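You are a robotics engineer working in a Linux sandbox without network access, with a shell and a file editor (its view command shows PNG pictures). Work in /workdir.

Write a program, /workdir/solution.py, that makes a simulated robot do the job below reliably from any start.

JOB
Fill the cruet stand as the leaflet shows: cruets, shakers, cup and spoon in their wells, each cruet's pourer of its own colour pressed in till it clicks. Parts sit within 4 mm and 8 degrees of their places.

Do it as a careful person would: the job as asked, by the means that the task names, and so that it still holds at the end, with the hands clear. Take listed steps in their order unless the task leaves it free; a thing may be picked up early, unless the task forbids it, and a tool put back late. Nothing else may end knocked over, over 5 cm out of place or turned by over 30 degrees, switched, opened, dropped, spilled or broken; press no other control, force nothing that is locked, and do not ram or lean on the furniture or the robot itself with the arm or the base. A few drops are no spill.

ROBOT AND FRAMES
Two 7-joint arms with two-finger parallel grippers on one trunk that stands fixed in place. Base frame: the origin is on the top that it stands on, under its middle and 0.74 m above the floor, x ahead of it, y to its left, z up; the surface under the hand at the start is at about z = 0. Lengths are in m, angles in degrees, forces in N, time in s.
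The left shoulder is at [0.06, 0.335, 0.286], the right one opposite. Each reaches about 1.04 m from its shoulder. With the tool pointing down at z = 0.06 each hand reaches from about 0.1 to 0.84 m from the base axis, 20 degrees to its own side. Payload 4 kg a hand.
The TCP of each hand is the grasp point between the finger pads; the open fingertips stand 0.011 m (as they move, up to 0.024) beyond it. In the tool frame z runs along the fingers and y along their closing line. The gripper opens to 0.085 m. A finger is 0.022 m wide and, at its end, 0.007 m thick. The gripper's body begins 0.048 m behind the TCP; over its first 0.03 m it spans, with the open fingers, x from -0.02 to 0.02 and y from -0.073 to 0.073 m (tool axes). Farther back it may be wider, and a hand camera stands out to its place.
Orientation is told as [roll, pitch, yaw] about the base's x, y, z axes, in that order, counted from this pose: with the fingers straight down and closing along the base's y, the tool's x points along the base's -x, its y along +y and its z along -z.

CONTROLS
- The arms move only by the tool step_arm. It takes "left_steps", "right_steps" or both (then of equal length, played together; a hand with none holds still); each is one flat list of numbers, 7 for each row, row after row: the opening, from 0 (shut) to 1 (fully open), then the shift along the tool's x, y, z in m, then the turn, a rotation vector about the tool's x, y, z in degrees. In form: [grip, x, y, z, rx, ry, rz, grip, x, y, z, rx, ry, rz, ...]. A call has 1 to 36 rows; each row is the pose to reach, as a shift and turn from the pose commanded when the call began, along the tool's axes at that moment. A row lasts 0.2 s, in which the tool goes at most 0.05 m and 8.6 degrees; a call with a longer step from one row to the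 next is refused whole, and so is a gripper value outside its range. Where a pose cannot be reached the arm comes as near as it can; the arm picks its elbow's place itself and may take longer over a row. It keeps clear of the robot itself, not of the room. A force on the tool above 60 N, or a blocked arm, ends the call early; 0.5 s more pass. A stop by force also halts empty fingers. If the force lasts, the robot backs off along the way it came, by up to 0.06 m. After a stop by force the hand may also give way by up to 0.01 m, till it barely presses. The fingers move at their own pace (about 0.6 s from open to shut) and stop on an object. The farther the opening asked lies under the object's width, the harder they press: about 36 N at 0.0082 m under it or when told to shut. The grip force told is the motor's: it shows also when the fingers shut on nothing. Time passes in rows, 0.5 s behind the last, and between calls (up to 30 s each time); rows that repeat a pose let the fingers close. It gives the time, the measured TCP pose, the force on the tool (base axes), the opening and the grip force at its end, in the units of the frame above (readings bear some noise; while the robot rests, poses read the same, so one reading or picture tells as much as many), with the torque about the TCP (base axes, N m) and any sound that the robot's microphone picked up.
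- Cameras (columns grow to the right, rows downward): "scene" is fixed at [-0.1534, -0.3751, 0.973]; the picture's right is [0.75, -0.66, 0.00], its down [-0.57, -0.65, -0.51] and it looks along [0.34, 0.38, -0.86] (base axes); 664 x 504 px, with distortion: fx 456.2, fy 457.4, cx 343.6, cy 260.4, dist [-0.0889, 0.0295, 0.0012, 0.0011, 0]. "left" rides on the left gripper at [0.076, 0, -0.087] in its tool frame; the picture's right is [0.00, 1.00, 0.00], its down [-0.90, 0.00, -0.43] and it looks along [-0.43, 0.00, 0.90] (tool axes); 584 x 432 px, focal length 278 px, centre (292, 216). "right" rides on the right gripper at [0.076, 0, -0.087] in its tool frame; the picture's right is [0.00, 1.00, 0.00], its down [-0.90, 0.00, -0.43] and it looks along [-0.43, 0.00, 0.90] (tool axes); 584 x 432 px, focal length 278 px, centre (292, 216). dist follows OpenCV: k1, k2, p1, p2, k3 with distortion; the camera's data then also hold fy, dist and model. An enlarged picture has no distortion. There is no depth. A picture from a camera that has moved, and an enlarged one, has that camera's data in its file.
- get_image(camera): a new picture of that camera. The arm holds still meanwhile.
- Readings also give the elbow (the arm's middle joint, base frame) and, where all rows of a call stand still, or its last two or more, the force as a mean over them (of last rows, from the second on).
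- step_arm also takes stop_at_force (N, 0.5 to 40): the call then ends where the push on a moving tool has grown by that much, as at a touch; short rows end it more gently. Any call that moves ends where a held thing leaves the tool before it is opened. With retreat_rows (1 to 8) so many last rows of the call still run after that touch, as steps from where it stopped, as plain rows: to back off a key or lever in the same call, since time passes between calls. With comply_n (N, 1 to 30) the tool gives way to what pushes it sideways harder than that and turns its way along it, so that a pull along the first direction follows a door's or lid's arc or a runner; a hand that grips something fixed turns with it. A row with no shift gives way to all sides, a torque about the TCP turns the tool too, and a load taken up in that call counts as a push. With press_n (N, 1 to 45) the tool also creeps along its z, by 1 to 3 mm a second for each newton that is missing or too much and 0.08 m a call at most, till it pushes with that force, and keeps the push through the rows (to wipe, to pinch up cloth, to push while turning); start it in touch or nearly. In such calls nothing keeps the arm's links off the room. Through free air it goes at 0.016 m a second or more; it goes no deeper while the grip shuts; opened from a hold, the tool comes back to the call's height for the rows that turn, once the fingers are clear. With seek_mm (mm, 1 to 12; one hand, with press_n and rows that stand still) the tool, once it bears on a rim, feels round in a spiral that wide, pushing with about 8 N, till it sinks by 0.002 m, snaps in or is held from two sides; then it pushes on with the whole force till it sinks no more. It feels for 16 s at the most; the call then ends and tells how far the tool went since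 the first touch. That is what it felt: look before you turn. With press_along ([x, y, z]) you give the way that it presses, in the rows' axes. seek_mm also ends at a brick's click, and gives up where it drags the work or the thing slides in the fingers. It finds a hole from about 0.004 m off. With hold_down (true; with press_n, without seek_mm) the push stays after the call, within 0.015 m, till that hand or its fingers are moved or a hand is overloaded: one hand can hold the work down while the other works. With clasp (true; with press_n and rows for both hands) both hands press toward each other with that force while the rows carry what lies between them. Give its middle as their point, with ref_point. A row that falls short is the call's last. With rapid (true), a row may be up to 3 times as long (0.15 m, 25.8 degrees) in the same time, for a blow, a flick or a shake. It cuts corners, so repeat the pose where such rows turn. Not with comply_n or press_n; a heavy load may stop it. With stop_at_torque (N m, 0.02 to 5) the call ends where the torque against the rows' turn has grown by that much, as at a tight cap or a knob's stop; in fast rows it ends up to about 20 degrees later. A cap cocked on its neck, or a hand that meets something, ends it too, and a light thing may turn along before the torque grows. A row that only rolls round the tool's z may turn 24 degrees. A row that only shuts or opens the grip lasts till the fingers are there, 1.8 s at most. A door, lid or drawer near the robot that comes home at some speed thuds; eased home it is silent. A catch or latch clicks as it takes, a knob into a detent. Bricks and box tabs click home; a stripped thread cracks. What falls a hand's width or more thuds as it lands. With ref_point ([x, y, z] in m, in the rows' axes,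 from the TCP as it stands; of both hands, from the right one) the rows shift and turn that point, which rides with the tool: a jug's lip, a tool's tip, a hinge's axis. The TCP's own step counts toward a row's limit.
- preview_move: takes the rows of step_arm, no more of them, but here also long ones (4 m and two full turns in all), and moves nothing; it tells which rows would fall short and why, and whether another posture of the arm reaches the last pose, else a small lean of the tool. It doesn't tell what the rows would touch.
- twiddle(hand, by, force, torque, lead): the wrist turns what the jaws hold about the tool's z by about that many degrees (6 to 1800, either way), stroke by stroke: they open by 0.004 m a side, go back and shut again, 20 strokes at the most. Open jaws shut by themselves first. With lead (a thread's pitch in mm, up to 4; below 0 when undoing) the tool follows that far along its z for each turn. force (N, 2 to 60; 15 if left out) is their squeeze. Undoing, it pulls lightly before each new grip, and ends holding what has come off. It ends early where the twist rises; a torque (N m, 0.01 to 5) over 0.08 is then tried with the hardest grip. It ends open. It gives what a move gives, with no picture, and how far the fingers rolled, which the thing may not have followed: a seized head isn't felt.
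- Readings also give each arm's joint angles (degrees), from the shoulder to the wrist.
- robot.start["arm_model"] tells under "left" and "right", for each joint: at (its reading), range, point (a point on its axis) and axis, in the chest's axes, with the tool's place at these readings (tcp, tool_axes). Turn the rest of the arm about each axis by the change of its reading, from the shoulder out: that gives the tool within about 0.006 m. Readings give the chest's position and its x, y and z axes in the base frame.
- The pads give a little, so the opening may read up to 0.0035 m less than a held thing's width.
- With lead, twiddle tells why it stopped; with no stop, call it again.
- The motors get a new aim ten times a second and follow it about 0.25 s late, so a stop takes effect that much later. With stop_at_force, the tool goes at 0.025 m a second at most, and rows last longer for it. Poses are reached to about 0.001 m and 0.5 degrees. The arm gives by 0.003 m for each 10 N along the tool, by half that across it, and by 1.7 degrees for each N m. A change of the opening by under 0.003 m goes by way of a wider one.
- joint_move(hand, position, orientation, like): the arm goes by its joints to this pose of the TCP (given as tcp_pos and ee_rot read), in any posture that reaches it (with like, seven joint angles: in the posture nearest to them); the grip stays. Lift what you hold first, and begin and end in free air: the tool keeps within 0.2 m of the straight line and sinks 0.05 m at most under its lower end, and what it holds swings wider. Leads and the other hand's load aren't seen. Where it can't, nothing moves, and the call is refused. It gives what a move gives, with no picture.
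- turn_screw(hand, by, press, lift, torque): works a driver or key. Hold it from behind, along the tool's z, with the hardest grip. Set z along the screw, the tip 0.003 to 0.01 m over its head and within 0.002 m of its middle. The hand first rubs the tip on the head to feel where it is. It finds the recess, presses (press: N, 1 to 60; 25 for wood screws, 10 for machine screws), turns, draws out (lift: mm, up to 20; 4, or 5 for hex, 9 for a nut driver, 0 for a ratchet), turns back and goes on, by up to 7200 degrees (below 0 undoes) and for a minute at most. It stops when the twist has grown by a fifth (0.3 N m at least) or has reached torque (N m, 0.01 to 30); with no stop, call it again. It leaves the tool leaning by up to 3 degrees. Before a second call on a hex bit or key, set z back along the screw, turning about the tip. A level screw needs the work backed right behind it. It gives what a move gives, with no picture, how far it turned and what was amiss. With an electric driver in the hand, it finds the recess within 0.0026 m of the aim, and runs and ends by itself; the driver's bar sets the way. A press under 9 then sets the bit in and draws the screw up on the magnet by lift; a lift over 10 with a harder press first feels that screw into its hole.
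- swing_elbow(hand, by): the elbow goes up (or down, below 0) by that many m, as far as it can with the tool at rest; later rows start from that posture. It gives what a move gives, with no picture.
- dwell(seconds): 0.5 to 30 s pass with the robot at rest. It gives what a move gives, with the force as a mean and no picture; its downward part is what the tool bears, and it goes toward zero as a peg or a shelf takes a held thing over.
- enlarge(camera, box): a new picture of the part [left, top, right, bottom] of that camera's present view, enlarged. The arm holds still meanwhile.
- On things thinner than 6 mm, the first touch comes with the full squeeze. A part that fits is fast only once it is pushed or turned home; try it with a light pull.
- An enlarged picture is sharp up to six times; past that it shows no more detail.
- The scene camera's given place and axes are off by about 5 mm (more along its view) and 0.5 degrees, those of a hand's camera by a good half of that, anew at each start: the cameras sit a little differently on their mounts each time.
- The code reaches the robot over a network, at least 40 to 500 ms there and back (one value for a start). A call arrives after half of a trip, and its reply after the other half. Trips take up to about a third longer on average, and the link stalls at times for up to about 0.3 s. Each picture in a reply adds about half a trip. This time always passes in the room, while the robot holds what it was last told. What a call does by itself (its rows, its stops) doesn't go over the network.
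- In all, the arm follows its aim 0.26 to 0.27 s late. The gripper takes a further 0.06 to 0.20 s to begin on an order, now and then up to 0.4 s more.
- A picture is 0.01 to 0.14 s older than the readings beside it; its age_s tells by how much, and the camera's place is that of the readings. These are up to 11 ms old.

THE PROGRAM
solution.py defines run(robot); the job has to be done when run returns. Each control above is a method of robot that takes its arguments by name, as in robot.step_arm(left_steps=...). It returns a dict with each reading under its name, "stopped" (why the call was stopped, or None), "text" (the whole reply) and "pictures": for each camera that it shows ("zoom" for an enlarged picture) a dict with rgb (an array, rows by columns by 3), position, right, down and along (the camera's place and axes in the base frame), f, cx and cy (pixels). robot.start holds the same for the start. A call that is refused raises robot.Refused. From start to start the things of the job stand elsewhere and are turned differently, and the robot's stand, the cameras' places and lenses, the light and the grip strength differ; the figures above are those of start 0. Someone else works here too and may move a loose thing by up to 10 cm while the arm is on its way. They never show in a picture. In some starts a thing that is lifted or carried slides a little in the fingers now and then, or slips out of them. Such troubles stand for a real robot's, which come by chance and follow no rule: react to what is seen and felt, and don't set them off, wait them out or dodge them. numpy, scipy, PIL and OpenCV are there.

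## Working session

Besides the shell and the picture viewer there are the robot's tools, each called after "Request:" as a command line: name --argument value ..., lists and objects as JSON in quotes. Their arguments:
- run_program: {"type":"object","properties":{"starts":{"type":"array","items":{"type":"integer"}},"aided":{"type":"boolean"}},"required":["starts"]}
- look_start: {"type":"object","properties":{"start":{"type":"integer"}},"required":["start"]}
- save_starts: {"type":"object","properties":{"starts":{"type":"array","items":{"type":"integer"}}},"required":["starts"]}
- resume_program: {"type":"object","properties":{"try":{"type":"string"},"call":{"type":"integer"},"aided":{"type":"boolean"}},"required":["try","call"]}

Start 0 reads:
clock: 0.0
left_tcp_pos: [0.4353, 0.1484, 0.3404]
left_ee_rot: [0.0, 0.0, 0.0]
left_ft_force: [-0.4, -0.9, 1.0]
left_torque: [0.0, -0.02, -0.01]
left_width: 0.085
left_grasp_force: 0.0
left_joint angles: [2.3, 17.3, -32.3, 82.6, 9.2, 82.7, 145.3]
left_elbow: [0.1815, 0.3318, 0.689]
right_tcp_pos: [0.4612, -0.2873, 0.3104]
right_ee_rot: [0.0, 0.0, 0.0]
right_ft_force: [0.4, -0.9, 0.2]
right_torque: [0.0, 0.0, 0.0]
right_width: 0.085
right_grasp_force: 0.1
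right_joint angles: [-40.4, 29.3, -73.1, 88.8, 28.1, 82.9, 145.8]
right_elbow: [0.2048, -0.4682, 0.6546]
chest position: [-0.0001, 0.0, 0.2857]
chest axes: [[1.0, 0.0, 0.0], [0.0, 1.0, 0.0], [0.0, 0.0, 1.0]]
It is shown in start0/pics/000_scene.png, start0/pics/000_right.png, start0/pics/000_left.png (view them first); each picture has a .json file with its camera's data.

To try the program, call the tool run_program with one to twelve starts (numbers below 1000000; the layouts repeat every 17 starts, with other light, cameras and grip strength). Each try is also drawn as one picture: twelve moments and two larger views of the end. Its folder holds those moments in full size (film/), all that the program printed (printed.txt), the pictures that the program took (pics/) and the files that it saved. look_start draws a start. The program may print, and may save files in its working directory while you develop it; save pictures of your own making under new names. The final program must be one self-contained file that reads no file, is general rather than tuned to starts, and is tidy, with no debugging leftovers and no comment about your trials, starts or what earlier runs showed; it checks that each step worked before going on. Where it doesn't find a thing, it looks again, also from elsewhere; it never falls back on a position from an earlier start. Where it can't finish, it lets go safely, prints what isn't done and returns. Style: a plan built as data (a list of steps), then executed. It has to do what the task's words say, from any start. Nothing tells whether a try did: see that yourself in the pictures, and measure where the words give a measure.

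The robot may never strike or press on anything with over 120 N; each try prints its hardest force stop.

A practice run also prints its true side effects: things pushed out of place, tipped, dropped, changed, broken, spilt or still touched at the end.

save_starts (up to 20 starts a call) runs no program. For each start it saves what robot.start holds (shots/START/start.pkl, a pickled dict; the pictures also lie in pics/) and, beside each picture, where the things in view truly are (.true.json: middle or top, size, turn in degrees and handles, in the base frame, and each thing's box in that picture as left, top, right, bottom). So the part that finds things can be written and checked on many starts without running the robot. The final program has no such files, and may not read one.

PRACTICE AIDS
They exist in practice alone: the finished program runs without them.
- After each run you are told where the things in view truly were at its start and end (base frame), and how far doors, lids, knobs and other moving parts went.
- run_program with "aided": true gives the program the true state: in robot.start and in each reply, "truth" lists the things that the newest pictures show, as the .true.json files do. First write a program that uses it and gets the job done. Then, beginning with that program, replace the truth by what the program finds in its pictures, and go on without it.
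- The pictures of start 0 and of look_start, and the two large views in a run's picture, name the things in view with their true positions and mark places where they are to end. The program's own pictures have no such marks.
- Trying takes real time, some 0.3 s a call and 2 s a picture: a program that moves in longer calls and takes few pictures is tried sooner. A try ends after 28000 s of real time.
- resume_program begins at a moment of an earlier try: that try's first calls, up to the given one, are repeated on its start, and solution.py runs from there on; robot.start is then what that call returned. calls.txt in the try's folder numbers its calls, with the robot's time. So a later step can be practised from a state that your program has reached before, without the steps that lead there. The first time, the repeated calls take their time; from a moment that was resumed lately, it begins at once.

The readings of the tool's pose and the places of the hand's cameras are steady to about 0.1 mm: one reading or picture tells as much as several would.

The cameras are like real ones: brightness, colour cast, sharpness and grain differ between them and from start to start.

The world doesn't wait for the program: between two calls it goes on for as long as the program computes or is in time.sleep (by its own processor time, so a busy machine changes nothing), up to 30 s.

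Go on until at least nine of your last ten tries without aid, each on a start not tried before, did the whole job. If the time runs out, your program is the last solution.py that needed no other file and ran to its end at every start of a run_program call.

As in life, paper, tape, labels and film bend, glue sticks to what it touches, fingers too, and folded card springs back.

```bash
cd /workdir; ls -laR . | head -50; cat start0/pics/*.json; nproc; python3 -c "import cv2, scipy, numpy; print(cv2.__version__, scipy.__version__, numpy.__version__)"
```

```text
.:
total 16
drwxr-xr-x  4 agent agent 4096 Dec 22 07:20 .
drwxr-xr-x 22 root  root  4096 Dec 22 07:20 ..
drwxr-xr-x  2 agent agent 4096 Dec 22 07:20 pics
drwxr-xr-x  3 agent agent 4096 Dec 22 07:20 start0

./pics:
total 8
drwxr-xr-x 2 agent agent 4096 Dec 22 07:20 .
drwxr-xr-x 4 agent agent 4096 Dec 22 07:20 ..

./start0:
total 12
drwxr-xr-x 3 agent agent 4096 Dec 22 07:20 .
drwxr-xr-x 4 agent agent 4096 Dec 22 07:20 ..
drwxr-xr-x 2 agent agent 4096 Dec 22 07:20 pics

./start0/pics:
total 1136
drwxr-xr-x 2 agent agent   4096 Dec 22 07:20 .
drwxr-xr-x 3 agent agent   4096 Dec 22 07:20 ..
-rw-r--r-- 1 agent agent    190 Jan  1  1970 000_left.json
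-rw-r--r-- 1 agent agent 330049 Jan  1  1970 000_left.png
-rw-r--r-- 1 agent agent    195 Jan  1  1970 000_right.json
-rw-r--r-- 1 agent agent 307297 Jan  1  1970 000_right.png
-rw-r--r-- 1 agent agent    276 Jan  1  1970 000_scene.json
-rw-r--r-- 1 agent agent 496827 Jan  1  1970 000_scene.png
{"position": [0.3573, 0.1497, 0.4262], "right": [0.0001, 1.0, 0.0], "down": [0.9026, -0.0001, 0.4305], "along": [0.4305, -0.0, -0.9026], "f": 278.4, "cx": 292.0, "cy": 216.0, "age_s": 0.047}{"position": [0.385, -0.2876, 0.3975], "right": [0.0002, 1.0, 0.0002], "down": [0.9026, -0.0003, 0.4303], "along": [0.4303, 0.0001, -0.9026], "f": 278.4, "cx": 292.0, "cy": 216.0, "age_s": 0.053}{"position": [-0.1534, -0.3751, 0.973], "right": [0.7523, -0.6589, 0.0], "down": [-0.567, -0.6473, -0.5094], "along": [0.3356, 0.3832, -0.8605], "f": 456.2, "cx": 343.6, "cy": 260.4, "fy": 457.4, "dist": [-0.0889, 0.0295, 0.0012, 0.0011, 0], "model": "radial", "age_s": 0.027}2
4.12.0 1.16.1 2.3.5
```

View /workdir/start0/pics/000_scene.png

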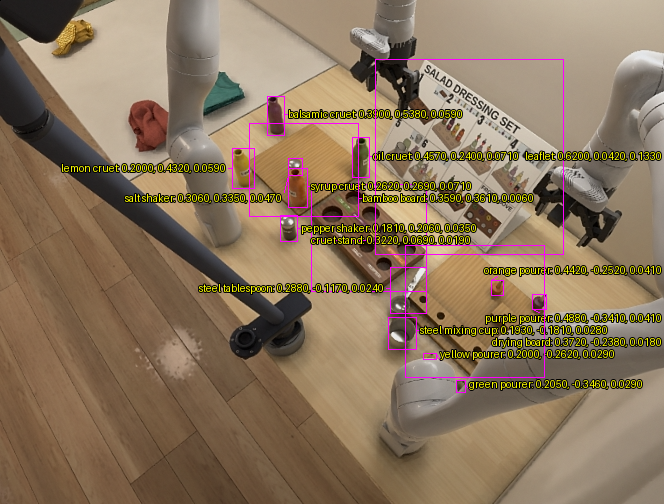

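View /workdir/start0/pics/000_right.png

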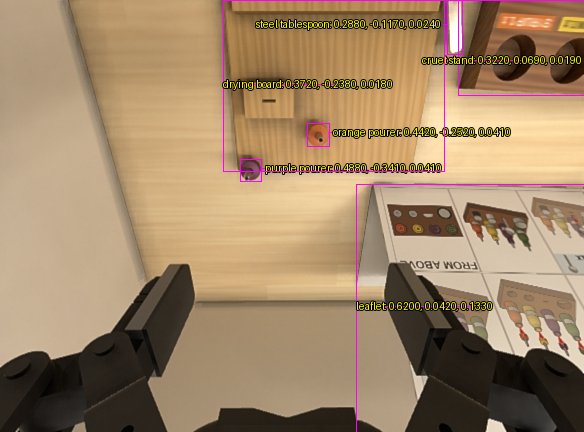

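View /workdir/start0/pics/000_left.png

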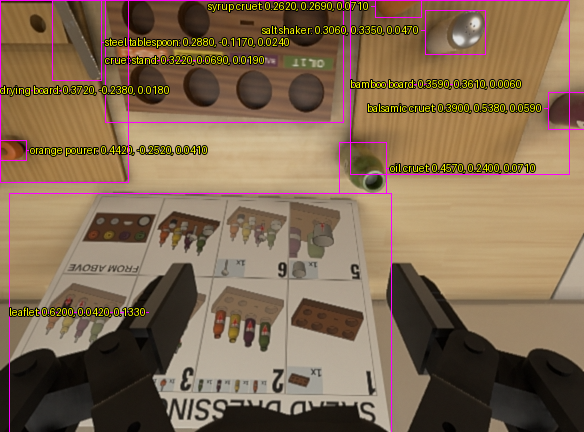

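Request:
save_starts --starts '[0,1,2,3,4,5,6,7,8,9,10,11,12,13,14,15,16]'

```text
shots/0: start.pkl, pics/000_scene.true.json, pics/000_right.true.json, pics/000_left.true.json
shots/1: start.pkl, pics/000_scene.true.json, pics/000_right.true.json, pics/000_left.true.json
shots/2: start.pkl, pics/000_scene.true.json, pics/000_right.true.json, pics/000_left.true.json
shots/3: start.pkl, pics/000_scene.true.json, pics/000_right.true.json, pics/000_left.true.json
shots/4: start.pkl, pics/000_scene.true.json, pics/000_right.true.json, pics/000_left.true.json
shots/5: start.pkl, pics/000_scene.true.json, pics/000_right.true.json, pics/000_left.true.json
shots/6: start.pkl, pics/000_scene.true.json, pics/000_right.true.json, pics/000_left.true.json
shots/7: start.pkl, pics/000_scene.true.json, pics/000_right.true.json, pics/000_left.true.json
shots/8: start.pkl, pics/000_scene.true.json, pics/000_right.true.json, pics/000_left.true.json
shots/9: start.pkl, pics/000_scene.true.json, pics/000_right.true.json, pics/000_left.true.json
shots/10: start.pkl, pics/000_scene.true.json, pics/000_right.true.json, pics/000_left.true.json
shots/11: start.pkl, pics/000_scene.true.json, pics/000_right.true.json, pics/000_left.true.json
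shots/12: start.pkl, pics/000_scene.true.json, pics/000_right.true.json, pics/000_left.true.json
shots/13: start.pkl, pics/000_scene.true.json, pics/000_right.true.json, pics/000_left.true.json
shots/14: start.pkl, pics/000_scene.true.json, pics/000_right.true.json, pics/000_left.true.json
shots/15: start.pkl, pics/000_scene.true.json, pics/000_right.true.json, pics/000_left.true.json
shots/16: start.pkl, pics/000_scene.true.json, pics/000_right.true.json, pics/000_left.true.json
```

Request:
look_start --start 1

```text
clock: 0.0
left_tcp_pos: [0.5419, -0.041, 0.3054]
left_ee_rot: [0.0, 0.0, 0.0]
left_ft_force: [-0.3, -0.8, 0.9]
left_torque: [0.0, 0.01, 0.02]
left_width: 0.0851
left_grasp_force: 0.1
left_joint angles: [35.5, 44.8, -6.0, 40.0, 4.2, 95.4, 140.7]
left_elbow: [0.3057, 0.1619, 0.5846]
right_tcp_pos: [0.3943, -0.4878, 0.3405]
right_ee_rot: [0.0, 0.0, 0.0]
right_ft_force: [0.0, 0.6, 0.0]
right_torque: [0.0, 0.0, 0.0]
right_width: 0.0851
right_grasp_force: 0.0
right_joint angles: [7.9, 8.8, 39.6, 92.5, -5.7, 80.8, -147.7]
right_elbow: [0.1272, -0.327, 0.7018]
chest position: [0.0002, 0.0001, 0.2858]
chest axes: [[1.0, 0.0, 0.0], [0.0, 1.0, 0.0], [0.0, 0.0, 1.0]]
pictures: runs/002_start1/pics/000_scene.png, runs/002_start1/pics/000_right.png, runs/002_start1/pics/000_left.png
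```

```bash
cd /workdir; ls; ls shots/0 shots/0/pics; cat shots/0/pics/000_scene.true.json; echo; python3 -c "
import pickle
d=pickle.load(open('shots/0/start.pkl','rb'))
for k,v in d.items():
    if k=='pictures':
        for c,p in v.items(): print(c,{a:(b if a!='rgb' else b.shape) for a,b in p.items()})
    else: print(k,':',v)
"
```

```text
pics
runs
shots
start0
shots/0:
pics
start.pkl

shots/0/pics:
000_left.json
000_left.png
000_left.true.json
000_right.json
000_right.png
000_right.true.json
000_scene.json
000_scene.png
000_scene.true.json
{"time_s": 0.0, "things": [{"name": "cruet stand", "centre": [0.322, 0.069, 0.019], "size": [0.27, 0.15, 0.038], "yaw": -93.0, "tilt": 0, "foot_top_z": [0.0, 0.038], "box": [311, 184, 426, 291]}, {"name": "oil cruet", "centre": [0.457, 0.24, 0.071], "size": [0.044, 0.044, 0.118], "yaw": 36.0, "tilt": 0, "foot_top_z": [0.012, 0.13], "box": [352, 137, 369, 177]}, {"name": "balsamic cruet", "centre": [0.39, 0.538, 0.059], "size": [0.044, 0.044, 0.118], "yaw": 90.0, "tilt": 0, "foot_top_z": [0.0, 0.118], "box": [267, 96, 284, 135]}, {"name": "lemon cruet", "centre": [0.2, 0.432, 0.059], "size": [0.044, 0.044, 0.118], "yaw": 11.0, "tilt": 0, "foot_top_z": [0.0, 0.118], "box": [232, 148, 254, 188]}, {"name": "syrup cruet", "centre": [0.262, 0.269, 0.071], "size": [0.044, 0.044, 0.118], "yaw": -105.0, "tilt": 0, "foot_top_z": [0.012, 0.13], "box": [288, 168, 307, 207]}, {"name": "steel mixing cup", "centre": [0.193, -0.181, 0.028], "size": [0.058, 0.057, 0.056], "yaw": -32.0, "tilt": 0, "foot_top_z": [0.0, 0.056], "box": [388, 317, 416, 349]}, {"name": "steel tablespoon", "centre": [0.288, -0.117, 0.024], "size": [0.045, 0.018, 0.133], "yaw": 104.0, "tilt": 93, "foot_top_z": [0.009, 0.04], "box": [390, 267, 426, 313]}, {"name": "salt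 shaker", "centre": [0.306, 0.335, 0.047], "size": [0.035, 0.035, 0.069], "yaw": 127.0, "tilt": 0, "foot_top_z": [0.012, 0.081], "box": [288, 158, 302, 175]}, {"name": "pepper shaker", "centre": [0.181, 0.206, 0.035], "size": [0.035, 0.035, 0.069], "yaw": -59.0, "tilt": 0, "foot_top_z": [0.0, 0.069], "box": [280, 215, 297, 241]}, {"name": "green pourer", "centre": [0.205, -0.346, 0.029], "size": [0.027, 0.027, 0.058], "yaw": 59.0, "tilt": 0, "foot_top_z": [0.0, 0.058], "box": [456, 380, 465, 392]}, {"name": "purple pourer", "centre": [0.488, -0.341, 0.041], "size": [0.027, 0.027, 0.058], "yaw": -26.0, "tilt": 0, "foot_top_z": [0.012, 0.07], "box": [532, 294, 546, 309]}, {"name": "yellow pourer", "centre": [0.2, -0.262, 0.029], "size": [0.027, 0.027, 0.058], "yaw": 152.0, "tilt": 0, "foot_top_z": [0.0, 0.058], "box": [423, 353, 436, 359]}, {"name": "orange pourer", "centre": [0.442, -0.252, 0.041], "size": [0.027, 0.027, 0.058], "yaw": 15.0, "tilt": 0, "foot_top_z": [0.012, 0.07], "box": [491, 280, 503, 295]}, {"name": "drying board", "centre": [0.372, -0.238, 0.018], "size": [0.25, 0.25, 0.036], "yaw": -90.0, "tilt": 0, "foot_top_z": [0.0, 0.036], "box": [405, 245, 544, 377]}, {"name": "leaflet", "centre": [0.62, 0.042, 0.133], "size": [0.42, 0.193, 0.265], "yaw": -92.0, "tilt": 0, "foot_top_z": [0.0, 0.265], "box": [375, 59, 563, 254]}, {"name": "bamboo board", "centre": [0.359, 0.361, 0.006], "size": [0.25, 0.25, 0.012], "yaw": -90.0, "tilt": 0, "foot_top_z": [0.0, 0.012], "box": [249, 123, 358, 216]}]}
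stopped : None
text : clock: 0.0
left_tcp_pos: [0.4353, 0.1484, 0.3404]
left_ee_rot: [0.0, 0.0, 0.0]
left_ft_force: [-0.4, -0.9, 1.0]
left_torque: [0.0, -0.02, -0.01]
left_width: 0.085
left_grasp_force: 0.0
left_joint angles: [2.3, 17.3, -32.3, 82.6, 9.2, 82.7, 145.3]
left_elbow: [0.1815, 0.3318, 0.689]
right_tcp_pos: [0.4612, -0.2873, 0.3104]
right_ee_rot: [0.0, 0.0, 0.0]
right_ft_force: [0.4, -0.9, 0.2]
right_torque: [0.0, 0.0, 0.0]
right_width: 0.085
right_grasp_force: 0.1
right_joint angles: [-40.4, 29.3, -73.1, 88.8, 28.1, 82.9, 145.8]
right_elbow: [0.2048, -0.4682, 0.6546]
chest position: [-0.0001, 0.0, 0.2857]
chest axes: [[1.0, 0.0, 0.0], [0.0, 1.0, 0.0], [0.0, 0.0, 1.0]]
clock : 0.0
left_tcp_pos : [0.4353, 0.1484, 0.3404]
left_ee_rot : [0.0, 0.0, 0.0]
left_ft_force : [-0.4, -0.9, 1.0]
left_torque : [0.0, -0.02, -0.01]
left_width : 0.085
left_grasp_force : 0.0
left_joint angles : [2.3, 17.3, -32.3, 82.6, 9.2, 82.7, 145.3]
left_elbow : [0.1815, 0.3318, 0.689]
right_tcp_pos : [0.4612, -0.2873, 0.3104]
right_ee_rot : [0.0, 0.0, 0.0]
right_ft_force : [0.4, -0.9, 0.2]
right_torque : [0.0, 0.0, 0.0]
right_width : 0.085
right_grasp_force : 0.1
right_joint angles : [-40.4, 29.3, -73.1, 88.8, 28.1, 82.9, 145.8]
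right_elbow : [0.2048, -0.4682, 0.6546]
chest position : [-0.0001, 0.0, 0.2857]
chest axes : [[1.0, 0.0, 0.0], [0.0, 1.0, 0.0], [0.0, 0.0, 1.0]]
scene {'position': array([-0.1534, -0.3751,  0.973 ]), 'right': array([ 0.7523, -0.6589,  0.    ]), 'down': array([-0.567 , -0.6473, -0.5094]), 'along': array([ 0.3356,  0.3832, -0.8605]), 'f': 456.2, 'cx': 343.6, 'cy': 260.4, 'fy': 457.4, 'dist': array([-0.0889,  0.0295,  0.0012,  0.0011,  0.    ]), 'model': 'radial', 'age_s': 0.027, 'rgb': (504, 664, 3)}
right {'position': array([ 0.385 , -0.2876,  0.3975]), 'right': array([2.e-04, 1.e+00, 2.e-04]), 'down': array([ 9.026e-01, -3.000e-04,  4.303e-01]), 'along': array([ 4.303e-01,  1.000e-04, -9.026e-01]), 'f': 278.4, 'cx': 292.0, 'cy': 216.0, 'age_s': 0.053, 'rgb': (432, 584, 3)}
left {'position': array([0.3573, 0.1497, 0.4262]), 'right': array([1.e-04, 1.e+00, 0.e+00]), 'down': array([ 9.026e-01, -1.000e-04,  4.305e-01]), 'along': array([ 0.4305, -0.    , -0.9026]), 'f': 278.4, 'cx': 292.0, 'cy': 216.0, 'age_s': 0.047, 'rgb': (432, 584, 3)}
arm_model : {'left': {'at': [2.33, 17.33, -32.34, 82.59, 9.24, 82.73, 145.35], 'range': [[-175.0, 175.0], [-126.0, 126.0], [-175.0, 175.0], [2.0, 145.0], [-175.0, 175.0], [-117.0, 117.0], [-175.0, 175.0]], 'point': [[0.06, 0.33, -0.1283], [0.0602, 0.3354, 0.0], [0.1231, 0.3392, 0.2009], [0.1822, 0.3314, 0.4027], [0.3488, 0.2086, 0.3774], [0.4352, 0.1487, 0.364], [0.4351, 0.1485, 0.1965]], 'axis': [[0.0, 0.0, -1.0], [0.0406, 0.9992, 0.0], [0.2976, -0.0121, 0.9546], [0.5445, 0.8235, -0.1593], [0.816, -0.564, -0.1264], [0.5686, 0.8226, 0.0], [0.0002, -0.0001, -1.0]], 'slides': [False, False, False, False, False, False, False], 'tcp': [0.4351, 0.1485, 0.0545], 'tool_axes': [[-1.0, -0.0001, -0.0002], [-0.0001, 1.0, -0.0001], [0.0002, -0.0001, -1.0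]]}, 'right': {'at': [-40.43, 29.28, -73.13, 88.77, 28.15, 82.92, 145.83], 'range': [[-175.0, 175.0], [-126.0, 126.0], [-175.0, 175.0], [2.0, 145.0], [-175.0, 175.0], [-117.0, 117.0], [-175.0, 175.0]], 'point': [[0.06, -0.33, -0.1283], [0.0565, -0.3341, 0.0], [0.1307, -0.4057, 0.1835], [0.2062, -0.4676, 0.37], [0.3745, -0.3465, 0.3473], [0.4614, -0.2874, 0.3343], [0.4613, -0.2872, 0.1668]], 'axis': [[0.0, 0.0, 1.0], [0.6485, 0.7612, 0.0], [-0.3723, 0.3172, -0.8722], [-0.4471, 0.7622, 0.4681], [-0.8211, -0.5573, 0.1232], [-0.5616, 0.8274, -0.0001], [-0.0001, 0.0001, 1.0]], 'slides': [False, False, False, False, False, False, False], 'tcp': [0.4613, -0.2872, 0.0248], 'tool_axes': [[-1.0, 0.0, -0.0001], [0.0, 1.0, 0.0], [0.0001, -0.0001, -1.0]]}}
```

View /workdir/runs/002_start1/pics/000_scene.png

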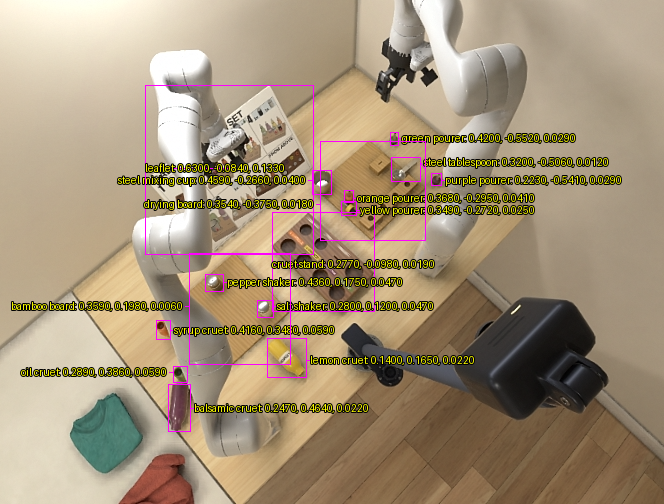

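```bash
cd /workdir; cat > survey.py <<'E'
import json,pickle,numpy as np
for s in range(17):
    d=pickle.load(open(f'shots/{s}/start.pkl','rb'))
    T={}
    for c in ['scene','left','right']:
        for t in json.load(open(f'shots/{s}/pics/000_{c}.true.json'))['things']:
            T[t['name']]=t
    print('=== ',s,'L',d['left_tcp_pos'],d['left_ee_rot'],'R',d['right_tcp_pos'],'cam',d['pictures']['scene']['position'], 'chest',d['chest position'], d['chest axes'][0])
    for n,t in sorted(T.items()):
        print('  %-18s'%n,t['centre'],t['size'],'yaw',t['yaw'],'tilt',t['tilt'],t['foot_top_z'],{k:v for k,v in t.items() if k not in('name','centre','size','yaw','tilt','foot_top_z','box')} or '')
E
python3 survey.py | head -150
```

```text
===  0 L [0.4353, 0.1484, 0.3404] [0.0, 0.0, 0.0] R [0.4612, -0.2873, 0.3104] cam [-0.1534 -0.3751  0.973 ] chest [-0.0001, 0.0, 0.2857] [1.0, 0.0, 0.0]
  balsamic cruet     [0.39, 0.538, 0.059] [0.044, 0.044, 0.118] yaw 90.0 tilt 0 [0.0, 0.118] 
  bamboo board       [0.359, 0.361, 0.006] [0.25, 0.25, 0.012] yaw -90.0 tilt 0 [0.0, 0.012] 
  cruet stand        [0.322, 0.069, 0.019] [0.27, 0.15, 0.038] yaw -93.0 tilt 0 [0.0, 0.038] 
  drying board       [0.372, -0.238, 0.018] [0.25, 0.25, 0.036] yaw -90.0 tilt 0 [0.0, 0.036] 
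  green pourer       [0.205, -0.346, 0.029] [0.027, 0.027, 0.058] yaw 59.0 tilt 0 [0.0, 0.058] 
  leaflet            [0.62, 0.042, 0.133] [0.42, 0.193, 0.265] yaw -92.0 tilt 0 [0.0, 0.265] 
  lemon cruet        [0.2, 0.432, 0.059] [0.044, 0.044, 0.118] yaw 11.0 tilt 0 [0.0, 0.118] 
  oil cruet          [0.457, 0.24, 0.071] [0.044, 0.044, 0.118] yaw 36.0 tilt 0 [0.012, 0.13] 
  orange pourer      [0.442, -0.252, 0.041] [0.027, 0.027, 0.058] yaw 15.0 tilt 0 [0.012, 0.07] 
  pepper shaker      [0.181, 0.206, 0.035] [0.035, 0.035, 0.069] yaw -59.0 tilt 0 [0.0, 0.069] 
  purple pourer      [0.488, -0.341, 0.041] [0.027, 0.027, 0.058] yaw -26.0 tilt 0 [0.012, 0.07] 
  salt shaker        [0.306, 0.335, 0.047] [0.035, 0.035, 0.069] yaw 127.0 tilt 0 [0.012, 0.081] 
  steel mixing cup   [0.193, -0.181, 0.028] [0.058, 0.057, 0.056] yaw -32.0 tilt 0 [0.0, 0.056] 
  steel tablespoon   [0.288, -0.117, 0.024] [0.045, 0.018, 0.133] yaw 104.0 tilt 93 [0.009, 0.04] 
  syrup cruet        [0.262, 0.269, 0.071] [0.044, 0.044, 0.118] yaw -105.0 tilt 0 [0.012, 0.13] 
  yellow pourer      [0.2, -0.262, 0.029] [0.027, 0.027, 0.058] yaw 152.0 tilt 0 [0.0, 0.058] 
===  1 L [0.5419, -0.041, 0.3054] [0.0, 0.0, 0.0] R [0.3943, -0.4878, 0.3405] cam [-0.04    0.13    1.1819] chest [0.0002, 0.0001, 0.2858] [1.0, 0.0, 0.0]
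  balsamic cruet     [0.247, 0.464, 0.022] [0.044, 0.044, 0.118] yaw -134.0 tilt 90 [-0.009, 0.053] 
  bamboo board       [0.359, 0.198, 0.006] [0.25, 0.25, 0.012] yaw -90.0 tilt 0 [0.0, 0.012] 
  cruet stand        [0.277, -0.098, 0.019] [0.27, 0.15, 0.038] yaw 2.0 tilt 0 [0.0, 0.038] 
  drying board       [0.354, -0.375, 0.018] [0.25, 0.25, 0.036] yaw -89.0 tilt 0 [0.0, 0.036] 
  green pourer       [0.42, -0.552, 0.029] [0.027, 0.027, 0.058] yaw -10.0 tilt 0 [0.0, 0.058] 
  leaflet            [0.63, -0.084, 0.133] [0.42, 0.193, 0.265] yaw -89.0 tilt 0 [0.0, 0.265] 
  lemon cruet        [0.14, 0.165, 0.022] [0.044, 0.044, 0.118] yaw 92.0 tilt 90 [-0.004, 0.047] 
  oil cruet          [0.289, 0.386, 0.059] [0.044, 0.044, 0.118] yaw -101.0 tilt 0 [0.0, 0.118] 
  orange pourer      [0.368, -0.295, 0.041] [0.027, 0.027, 0.058] yaw -51.0 tilt 0 [0.012, 0.07] 
  pepper shaker      [0.436, 0.175, 0.047] [0.035, 0.035, 0.069] yaw -93.0 tilt 0 [0.012, 0.081] 
  purple pourer      [0.223, -0.541, 0.029] [0.027, 0.027, 0.058] yaw -117.0 tilt 0 [0.0, 0.058] 
  salt shaker        [0.28, 0.12, 0.047] [0.035, 0.035, 0.069] yaw -151.0 tilt 0 [0.012, 0.081] 
  steel mixing cup   [0.459, -0.266, 0.04] [0.058, 0.057, 0.056] yaw -154.0 tilt 0 [0.012, 0.068] 
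  steel tablespoon   [0.32, -0.506, 0.012] [0.045, 0.018, 0.133] yaw 3.0 tilt 75 [-0.014, 0.038] 
  syrup cruet        [0.416, 0.348, 0.059] [0.044, 0.044, 0.118] yaw 166.0 tilt 0 [0.0, 0.118] 
  yellow pourer      [0.349, -0.272, 0.025] [0.027, 0.027, 0.058] yaw -92.0 tilt 93 [0.004, 0.045] 
===  2 L [0.5112, 0.3634, 0.2601] [0.0, 0.0, 0.0] R [0.4329, -0.155, 0.3145] cam [0.0252 0.0388 1.1103] chest [0.0, -0.0001, 0.2858] [1.0, 0.0004, 0.0]
  balsamic cruet     [0.26, 0.287, 0.059] [0.044, 0.044, 0.118] yaw -123.0 tilt 0 [0.0, 0.118] 
  bamboo board       [0.356, 0.453, 0.006] [0.25, 0.25, 0.012] yaw -90.0 tilt 0 [0.0, 0.012] 
  cruet stand        [0.34, 0.125, 0.019] [0.27, 0.15, 0.038] yaw -179.0 tilt 0 [0.0, 0.038] 
  drying board       [0.356, -0.137, 0.018] [0.25, 0.25, 0.036] yaw -90.0 tilt 0 [0.0, 0.036] 
  green pourer       [0.405, 0.019, 0.013] [0.027, 0.027, 0.058] yaw 29.0 tilt 93 [-0.008, 0.033] 
  leaflet            [0.623, 0.101, 0.133] [0.42, 0.193, 0.265] yaw -92.0 tilt 0 [0.0, 0.265] 
  lemon cruet        [0.472, 0.262, 0.059] [0.044, 0.044, 0.118] yaw 93.0 tilt 0 [0.0, 0.118] 
  oil cruet          [0.348, 0.358, 0.071] [0.044, 0.044, 0.118] yaw -35.0 tilt 0 [0.012, 0.13] 
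  orange pourer      [0.337, 0.007, 0.029] [0.027, 0.027, 0.058] yaw 157.0 tilt 0 [0.0, 0.058] 
  purple pourer      [0.408, -0.063, 0.041] [0.027, 0.027, 0.058] yaw 114.0 tilt 0 [0.012, 0.07] 
  salt shaker        [0.392, 0.435, 0.047] [0.035, 0.035, 0.069] yaw -142.0 tilt 0 [0.012, 0.081] 
  steel mixing cup   [0.326, -0.134, 0.04] [0.058, 0.057, 0.056] yaw -32.0 tilt 0 [0.012, 0.068] 
  steel tablespoon   [0.242, -0.253, 0.008] [0.045, 0.018, 0.133] yaw 53.0 tilt 87 [-0.005, 0.02] 
  syrup cruet        [0.256, 0.628, 0.059] [0.044, 0.044, 0.118] yaw 91.0 tilt 0 [0.0, 0.118] 
  yellow pourer      [0.35, -0.276, 0.029] [0.027, 0.027, 0.058] yaw 102.0 tilt 0 [0.0, 0.058] 
===  3 L [0.5374, 0.0799, 0.3467] [0.0, 0.0, 0.0] R [0.3635, -0.2817, 0.3265] cam [0.0755 0.1213 1.1149] chest [0.0, 0.0001, 0.2858] [1.0, 0.0, 0.0]
  balsamic cruet     [0.44, 0.121, 0.059] [0.044, 0.044, 0.118] yaw 148.0 tilt 0 [0.0, 0.118] 
  cruet stand        [0.23, 0.01, 0.019] [0.27, 0.15, 0.038] yaw -86.0 tilt 0 [0.0, 0.038] 
  drying board       [0.357, -0.292, 0.018] [0.25, 0.25, 0.036] yaw -88.0 tilt 0 [0.0, 0.036] 
  leaflet            [0.628, 0.0, 0.133] [0.42, 0.193, 0.265] yaw -90.0 tilt 0 [0.0, 0.265] 
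  lemon cruet        [0.439, 0.312, 0.071] [0.044, 0.044, 0.118] yaw 39.0 tilt 0 [0.012, 0.13] 
  oil cruet          [0.193, 0.358, 0.059] [0.044, 0.044, 0.118] yaw 63.0 tilt 0 [0.0, 0.118] 
  orange pourer      [0.473, -0.146, 0.029] [0.027, 0.027, 0.058] yaw 105.0 tilt 0 [0.0, 0.058] 
  pepper shaker      [0.455, 0.236, 0.047] [0.035, 0.035, 0.069] yaw -91.0 tilt 0 [0.012, 0.081] 
  purple pourer      [0.341, -0.39, 0.041] [0.027, 0.027, 0.058] yaw -53.0 tilt 0 [0.012, 0.07] 
  salt shaker        [0.461, 0.396, 0.047] [0.035, 0.035, 0.069] yaw 137.0 tilt 0 [0.012, 0.081] 
  steel mixing cup   [0.549, -0.325, 0.026] [0.058, 0.057, 0.056] yaw -68.0 tilt 84 [-0.011, 0.063] 
  steel tablespoon   [0.41, -0.168, 0.008] [0.045, 0.018, 0.133] yaw 56.0 tilt 88 [-0.003, 0.019] 
  syrup cruet        [0.225, 0.233, 0.071] [0.044, 0.044, 0.118] yaw 13.0 tilt 0 [0.012, 0.13] 
  yellow pourer      [0.27, -0.482, 0.013] [0.027, 0.027, 0.058] yaw 1.0 tilt 93 [-0.007, 0.032] 
===  4 L [0.4432, 0.1225, 0.3128] [0.0, 0.0, 0.0] R [0.4726, -0.2686, 0.3406] cam [-0.0638 -0.0253  1.1465] chest [-0.0001, 0.0, 0.286] [1.0, 0.0004, 0.0]
  balsamic cruet     [0.163, 0.403, 0.022] [0.044, 0.044, 0.118] yaw -84.0 tilt 90 [-0.001, 0.045] 
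  bamboo board       [0.362, 0.347, 0.006] [0.25, 0.25, 0.012] yaw -88.0 tilt 0 [0.0, 0.012] 
  cruet stand        [0.316, 0.058, 0.019] [0.27, 0.15, 0.038] yaw -90.0 tilt 0 [0.0, 0.038] 
  drying board       [0.356, -0.237, 0.018] [0.25, 0.25, 0.036] yaw -90.0 tilt 0 [0.0, 0.036] 
  green pourer       [0.332, -0.501, 0.013] [0.027, 0.027, 0.058] yaw -91.0 tilt 93 [-0.007, 0.032] 
  leaflet            [0.615, 0.054, 0.133] [0.42, 0.193, 0.265] yaw -91.0 tilt 0 [0.0, 0.265] 
  lemon cruet        [0.377, 0.336, 0.071] [0.044, 0.044, 0.118] yaw -17.0 tilt 0 [0.012, 0.13] 
  oil cruet          [0.208, 0.358, 0.059] [0.044, 0.044, 0.118] yaw 100.0 tilt 0 [0.0, 0.118] 
  orange pourer      [0.45, -0.21, 0.041] [0.027, 0.027, 0.058] yaw -105.0 tilt 0 [0.012, 0.07] 
  pepper shaker      [0.356, 0.516, 0.035] [0.035, 0.035, 0.069] yaw 158.0 tilt 0 [0.0, 0.069] 
  purple pourer      [0.421, 0.143, 0.029] [0.027, 0.027, 0.058] yaw -76.0 tilt 0 [0.0, 0.058] 
  salt shaker        [0.546, 0.363, 0.017] [0.035, 0.035, 0.069] yaw -89.0 tilt 90 [-0.003, 0.037] 
  steel mixing cup   [0.345, -0.169, 0.04] [0.058, 0.057, 0.056] yaw 111.0 tilt 0 [0.012, 0.068] 
  steel tablespoon   [0.162, -0.132, 0.004] [0.045, 0.018, 0.133] yaw 129.0 tilt 82 [-0.015, 0.023] 
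  syrup cruet        [0.277, 0.26, 0.071] [0.044, 0.044, 0.118] yaw -115.0 tilt 0 [0.012, 0.13] 
  yellow pourer      [0.215, -0.331, 0.029] [0.027, 0.027, 0.058] yaw 5.0 tilt 0 [0.0, 0.058] 
===  5 L [0.403, 0.2214, 0.3322] [0.0, 0.0, 0.0] R [0.4351, -0.1484, 0.3313] cam [0.0134 0.8635 0.764 ] chest [-0.0002, 0.0001, 0.2857] [1.0, 0.0, 0.0]
  balsamic cruet     [0.352, 0.318, 0.071] [0.044, 0.044, 0.118] yaw 159.0 tilt 0 [0.012, 0.13] 
  bamboo board       [0.348, 0.358, 0.006] [0.25, 0.25, 0.012] yaw -89.0 tilt 0 [0.0, 0.012] 
  cruet stand        [0.259, 0.023, 0.019] [0.27, 0.15, 0.038] yaw -180.0 tilt 0 [0.0, 0.038] 
  drying board       [0.358, -0.209, 0.018] [0.25, 0.25, 0.036] yaw -97.0 tilt 0 [0.0, 0.036] 
  green pourer       [0.467, -0.099, 0.041] [0.027, 0.027, 0.058] yaw 100.0 tilt 0 [0.012, 0.07] 
  leaflet            [0.628, 0.064, 0.133] [0.42, 0.193, 0.265] yaw -89.0 tilt 0 [0.0, 0.265] 
  lemon cruet        [0.462, 0.39, 0.071] [0.044, 0.044, 0.118] yaw -171.0 tilt 0 [0.012, 0.13] 
  oil cruet          [0.195, 0.394, 0.059] [0.044, 0.044, 0.118] yaw -83.0 tilt 0 [0.0, 0.118] 
  orange pourer      [0.452, -0.027, 0.029] [0.027, 0.027, 0.058] yaw 24.0 tilt 0 [0.0, 0.058] 
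  pepper shaker      [0.453, 0.532, 0.017] [0.035, 0.035, 0.069] yaw 2.0 tilt 90 [-0.007, 0.042] 
  purple pourer      [0.332, -0.313, 0.041] [0.027, 0.027, 0.058] yaw -160.0 tilt 0 [0.012, 0.07] 
  salt shaker        [0.467, 0.184, 0.035] [0.035, 0.035, 0.069] yaw 45.0 tilt 0 [0.0, 0.069] 
  steel mixing cup   [0.368, -0.133, 0.04] [0.058, 0.057, 0.056] yaw 174.0 tilt 0 [0.012, 0.068] 
  steel tablespoon   [0.462, -0.283, 0.016] [0.045, 0.018, 0.133] yaw -6.0 tilt 81 [-0.003, 0.035] 
  syrup cruet        [0.324, 0.533, 0.059] [0.044, 0.044, 0.118] yaw -133.0 tilt 0 [0.0, 0.118] 
  yellow pourer      [0.48, -0.156, 0.041] [0.027, 0.027, 0.058] yaw -123.0 tilt 0 [0.012, 0.07] 
===  6 L [0.3672, 0.082, 0.3334] [0.0, 0.0, 0.0] R [0.4389, -0.3203, 0.3594] cam [-0.8437  1.9953  0.604 ] chest [-0.0, -0.0001, 0.2855] [1.0, 0.0, 0.0]
  balsamic cruet     [0.554, 0.353, 0.022] [0.044, 0.044, 0.118] yaw 90.0 tilt 90 [-0.004, 0.047] 
  bamboo board       [0.356, 0.353, 0.006] [0.25, 0.25, 0.012] yaw -90.0 tilt 0 [0.0, 0.012] 
  cruet stand        [0.35, 0.039, 0.019] [0.27, 0.15, 0.038] yaw -16.0 tilt 0 [0.0, 0.038] 
  drying board       [0.356, -0.237, 0.018] [0.25, 0.25, 0.036] yaw -90.0 tilt 0 [0.0, 0.036] 
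  green pourer       [0.438, -0.134, 0.041] [0.027, 0.027, 0.058] yaw 120.0 tilt 0 [0.012, 0.07] 
  leaflet            [0.619, 0.03, 0.133] [0.42, 0.193, 0.265] yaw -90.0 tilt 0 [0.0, 0.265] 
  lemon cruet        [0.206, 0.364, 0.059] [0.044, 0.044, 0.118] yaw 126.0 tilt 0 [0.0, 0.118] 
  oil cruet          [0.257, 0.556, 0.022] [0.044, 0.044, 0.118] yaw 1.0 tilt 90 [-0.008, 0.052] 
  pepper shaker      [0.187, 0.236, 0.035] [0.035, 0.035, 0.069] yaw 128.0 tilt 0 [0.0, 0.069] 
  purple pourer      [0.297, -0.386, 0.013] [0.027, 0.027, 0.058] yaw -43.0 tilt 93 [-0.004, 0.029] 
  salt shaker        [0.179, 0.506, 0.018] [0.035, 0.035, 0.069] yaw -94.0 tilt 90 [-0.004, 0.04] 
  steel mixing cup   [0.438, -0.236, 0.04] [0.058, 0.057, 0.056] yaw 23.0 tilt 0 [0.012, 0.068] 
  steel tablespoon   [0.345, -0.36, 0.014] [0.045, 0.018, 0.133] yaw -9.0 tilt 75 [-0.019, 0.046] 
  syrup cruet        [0.322, 0.413, 0.071] [0.044, 0.044, 0.118] yaw 23.0 tilt 0 [0.012, 0.13] 
  yellow pourer      [0.201, -0.372, 0.029] [0.027, 0.027, 0.058] yaw -170.0 tilt 0 [0.0, 0.058] 
===  7 L [0.4598, 0.012, 0.3596] [0.0, 0.0, 0.0] R [0.4687, -0.3773, 0.2954] cam [0.0186 0.0234 1.1276] chest [0.0001, -0.0, 0.2858] [1.0, 0.0004, 0.0]
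  balsamic cruet     [0.558, 0.319, 0.022] [0.044, 0.044, 0.118] yaw -88.0 tilt 90 [-0.008, 0.052] 
  cruet stand        [0.308, -0.05, 0.019] [0.27, 0.15, 0.038] yaw -90.0 tilt 0 [0.0, 0.038] 
  drying board       [0.347, -0.335, 0.018] [0.25, 0.25, 0.036] yaw -92.0 tilt 0 [0.0, 0.036] 
  green pourer       [0.194, -0.028, 0.029] [0.027, 0.027, 0.058] yaw -140.0 tilt 0 [0.0, 0.058] 
  leaflet            [0.613, -0.071, 0.133] [0.42, 0.193, 0.265] yaw -92.0 tilt 0 [0.0, 0.265] 
  lemon cruet        [0.206, 0.342, 0.059] [0.044, 0.044, 0.118] yaw 25.0 tilt 0 [0.0, 0.118] 
  oil cruet          [0.322, 0.376, 0.071] [0.044, 0.044, 0.118] yaw -121.0 tilt 0 [0.012, 0.13] 
  orange pourer      [0.389, -0.355, 0.041] [0.027, 0.027, 0.058] yaw 40.0 tilt 0 [0.012, 0.07] 
  pepper shaker      [0.172, 0.167, 0.018] [0.035, 0.035, 0.069] yaw -85.0 tilt 90 [-0.005, 0.04] 
  purple pourer      [0.456, 0.01, 0.029] [0.027, 0.027, 0.058] yaw 173.0 tilt 0 [0.0, 0.058] 
  salt shaker        [0.301, 0.116, 0.034] [0.035, 0.035, 0.069] yaw -176.0 tilt 50 [-0.002, 0.069] 
  steel mixing cup   [0.389, -0.488, 0.033] [0.058, 0.057, 0.056] yaw 177.0 tilt 18 [-0.002, 0.069] 
  steel tablespoon   [0.332, -0.368, 0.016] [0.045, 0.018, 0.133] yaw 146.0 tilt 82 [-0.003, 0.035] 
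  syrup cruet        [0.453, 0.398, 0.071] [0.044, 0.044, 0.118] yaw -167.0 tilt 0 [0.012, 0.13] 
  yellow pourer      [0.439, -0.195, 0.029] [0.027, 0.027, 0.058] yaw -117.0 tilt 0 [0.0, 0.058] 
===  8 L [0.4575, -0.0455, 0.3748] [0.0, 0.0, 0.0] R [0.3523, -0.5258, 0.3582] cam [0.0403 0.0439 1.1388] chest [-0.0003, -0.0, 0.2858] [1.0, 0.0004, 0.0]
  balsamic cruet     [0.421, -0.05, 0.059] [0.044, 0.044, 0.118] yaw -3.0 tilt 0 [0.0, 0.118] 
  bamboo board       [0.364, 0.143, 0.006] [0.25, 0.25, 0.012] yaw -85.0 tilt 0 [0.0, 0.012] 
  cruet stand        [0.192, -0.132, 0.019] [0.27, 0.15, 0.038] yaw 171.0 tilt 0 [0.0, 0.038] 
  drying board       [0.369, -0.49, 0.018] [0.25, 0.25, 0.036] yaw -92.0 tilt 0 [0.0, 0.036] 
  green pourer       [0.417, -0.427, 0.041] [0.027, 0.027, 0.058] yaw 105.0 tilt 0 [0.012, 0.07] 
  leaflet            [0.625, -0.118, 0.133] [0.42, 0.193, 0.265] yaw -89.0 tilt 0 [0.0, 0.265] 
  lemon cruet        [0.205, 0.255, 0.059] [0.044, 0.044, 0.118] yaw -59.0 tilt 0 [0.0, 0.118] 
  oil cruet          [0.435, 0.116, 0.071] [0.044, 0.044, 0.118] yaw 64.0 tilt 0 [0.012, 0.13] 
  orange pourer      [0.385, -0.509, 0.041] [0.027, 0.027, 0.058] yaw -162.0 tilt 0 [0.012, 0.07] 
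  pepper shaker      [0.262, 0.061, 0.047] [0.035, 0.035, 0.069] yaw 22.0 tilt 0 [0.012, 0.081] 
  purple pourer      [0.442, -0.258, 0.029] [0.027, 0.027, 0.058] yaw -103.0 tilt 0 [0.0, 0.058] 
  salt shaker        [0.309, 0.309, 0.035] [0.035, 0.035, 0.069] yaw -53.0 tilt 0 [0.0, 0.069] 
  steel mixing cup   [0.469, -0.537, 0.04] [0.058, 0.057, 0.056] yaw 7.0 tilt 0 [0.012, 0.068] 
  steel tablespoon   [0.256, -0.536, 0.024] [0.045, 0.018, 0.133] yaw -147.0 tilt 65 [-0.015, 0.063] 
  syrup cruet        [0.176, 0.022, 0.059] [0.044, 0.044, 0.118] yaw 129.0 tilt 0 [0.0, 0.118] 
  yellow pourer      [0.192, -0.351, 0.029] [0.027, 0.027, 0.058] yaw 60.0 tilt 0 [0.0, 0.058] 
===  9 L [0.4599, 0.0034, 0.3625] [0.0, 0.0, 0.0] R [0.4671, -0.4701, 0.3446] cam [-9.490e-02 -6.000e-04  8.031e-01] chest [0.0001, 0.0001, 0.2859] [1.0, 0.0, 0.0]
  balsamic cruet     [0.343, 0.39, 0.071] [0.044, 0.044, 0.118] yaw 67.0 tilt 0 [0.012, 0.13] Traceback (most recent call last):
  File "/workdir/survey.py", line 10, in <module>
    print('  %-18s'%n,t['centre'],t['size'],'yaw',t['yaw'],'tilt',t['tilt'],t['foot_top_z'],{k:v for k,v in t.items() if k not in('name','centre','size','yaw','tilt','foot_top_z','box')} or '')
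    ~~~~~^^^^^^^^^^^^^^^^^^^^^^^^^^^^^^^^^^^^^^^^^^^^^^^^^^^^^^^^^^^^^^^^^^^^^^^^^^^^^^^^^^^^^^^^^^^^^^^^^^^^^^^^^^^^^^^^^^^^^^^^^^^^^^^^^^^^^^^^^^^^^^^^^^^^^^^^^^^^^^^^^^^^^^^^^^^^^^^^^^^^^^^^
BrokenPipeError: [Errno 32] Broken pipe
```

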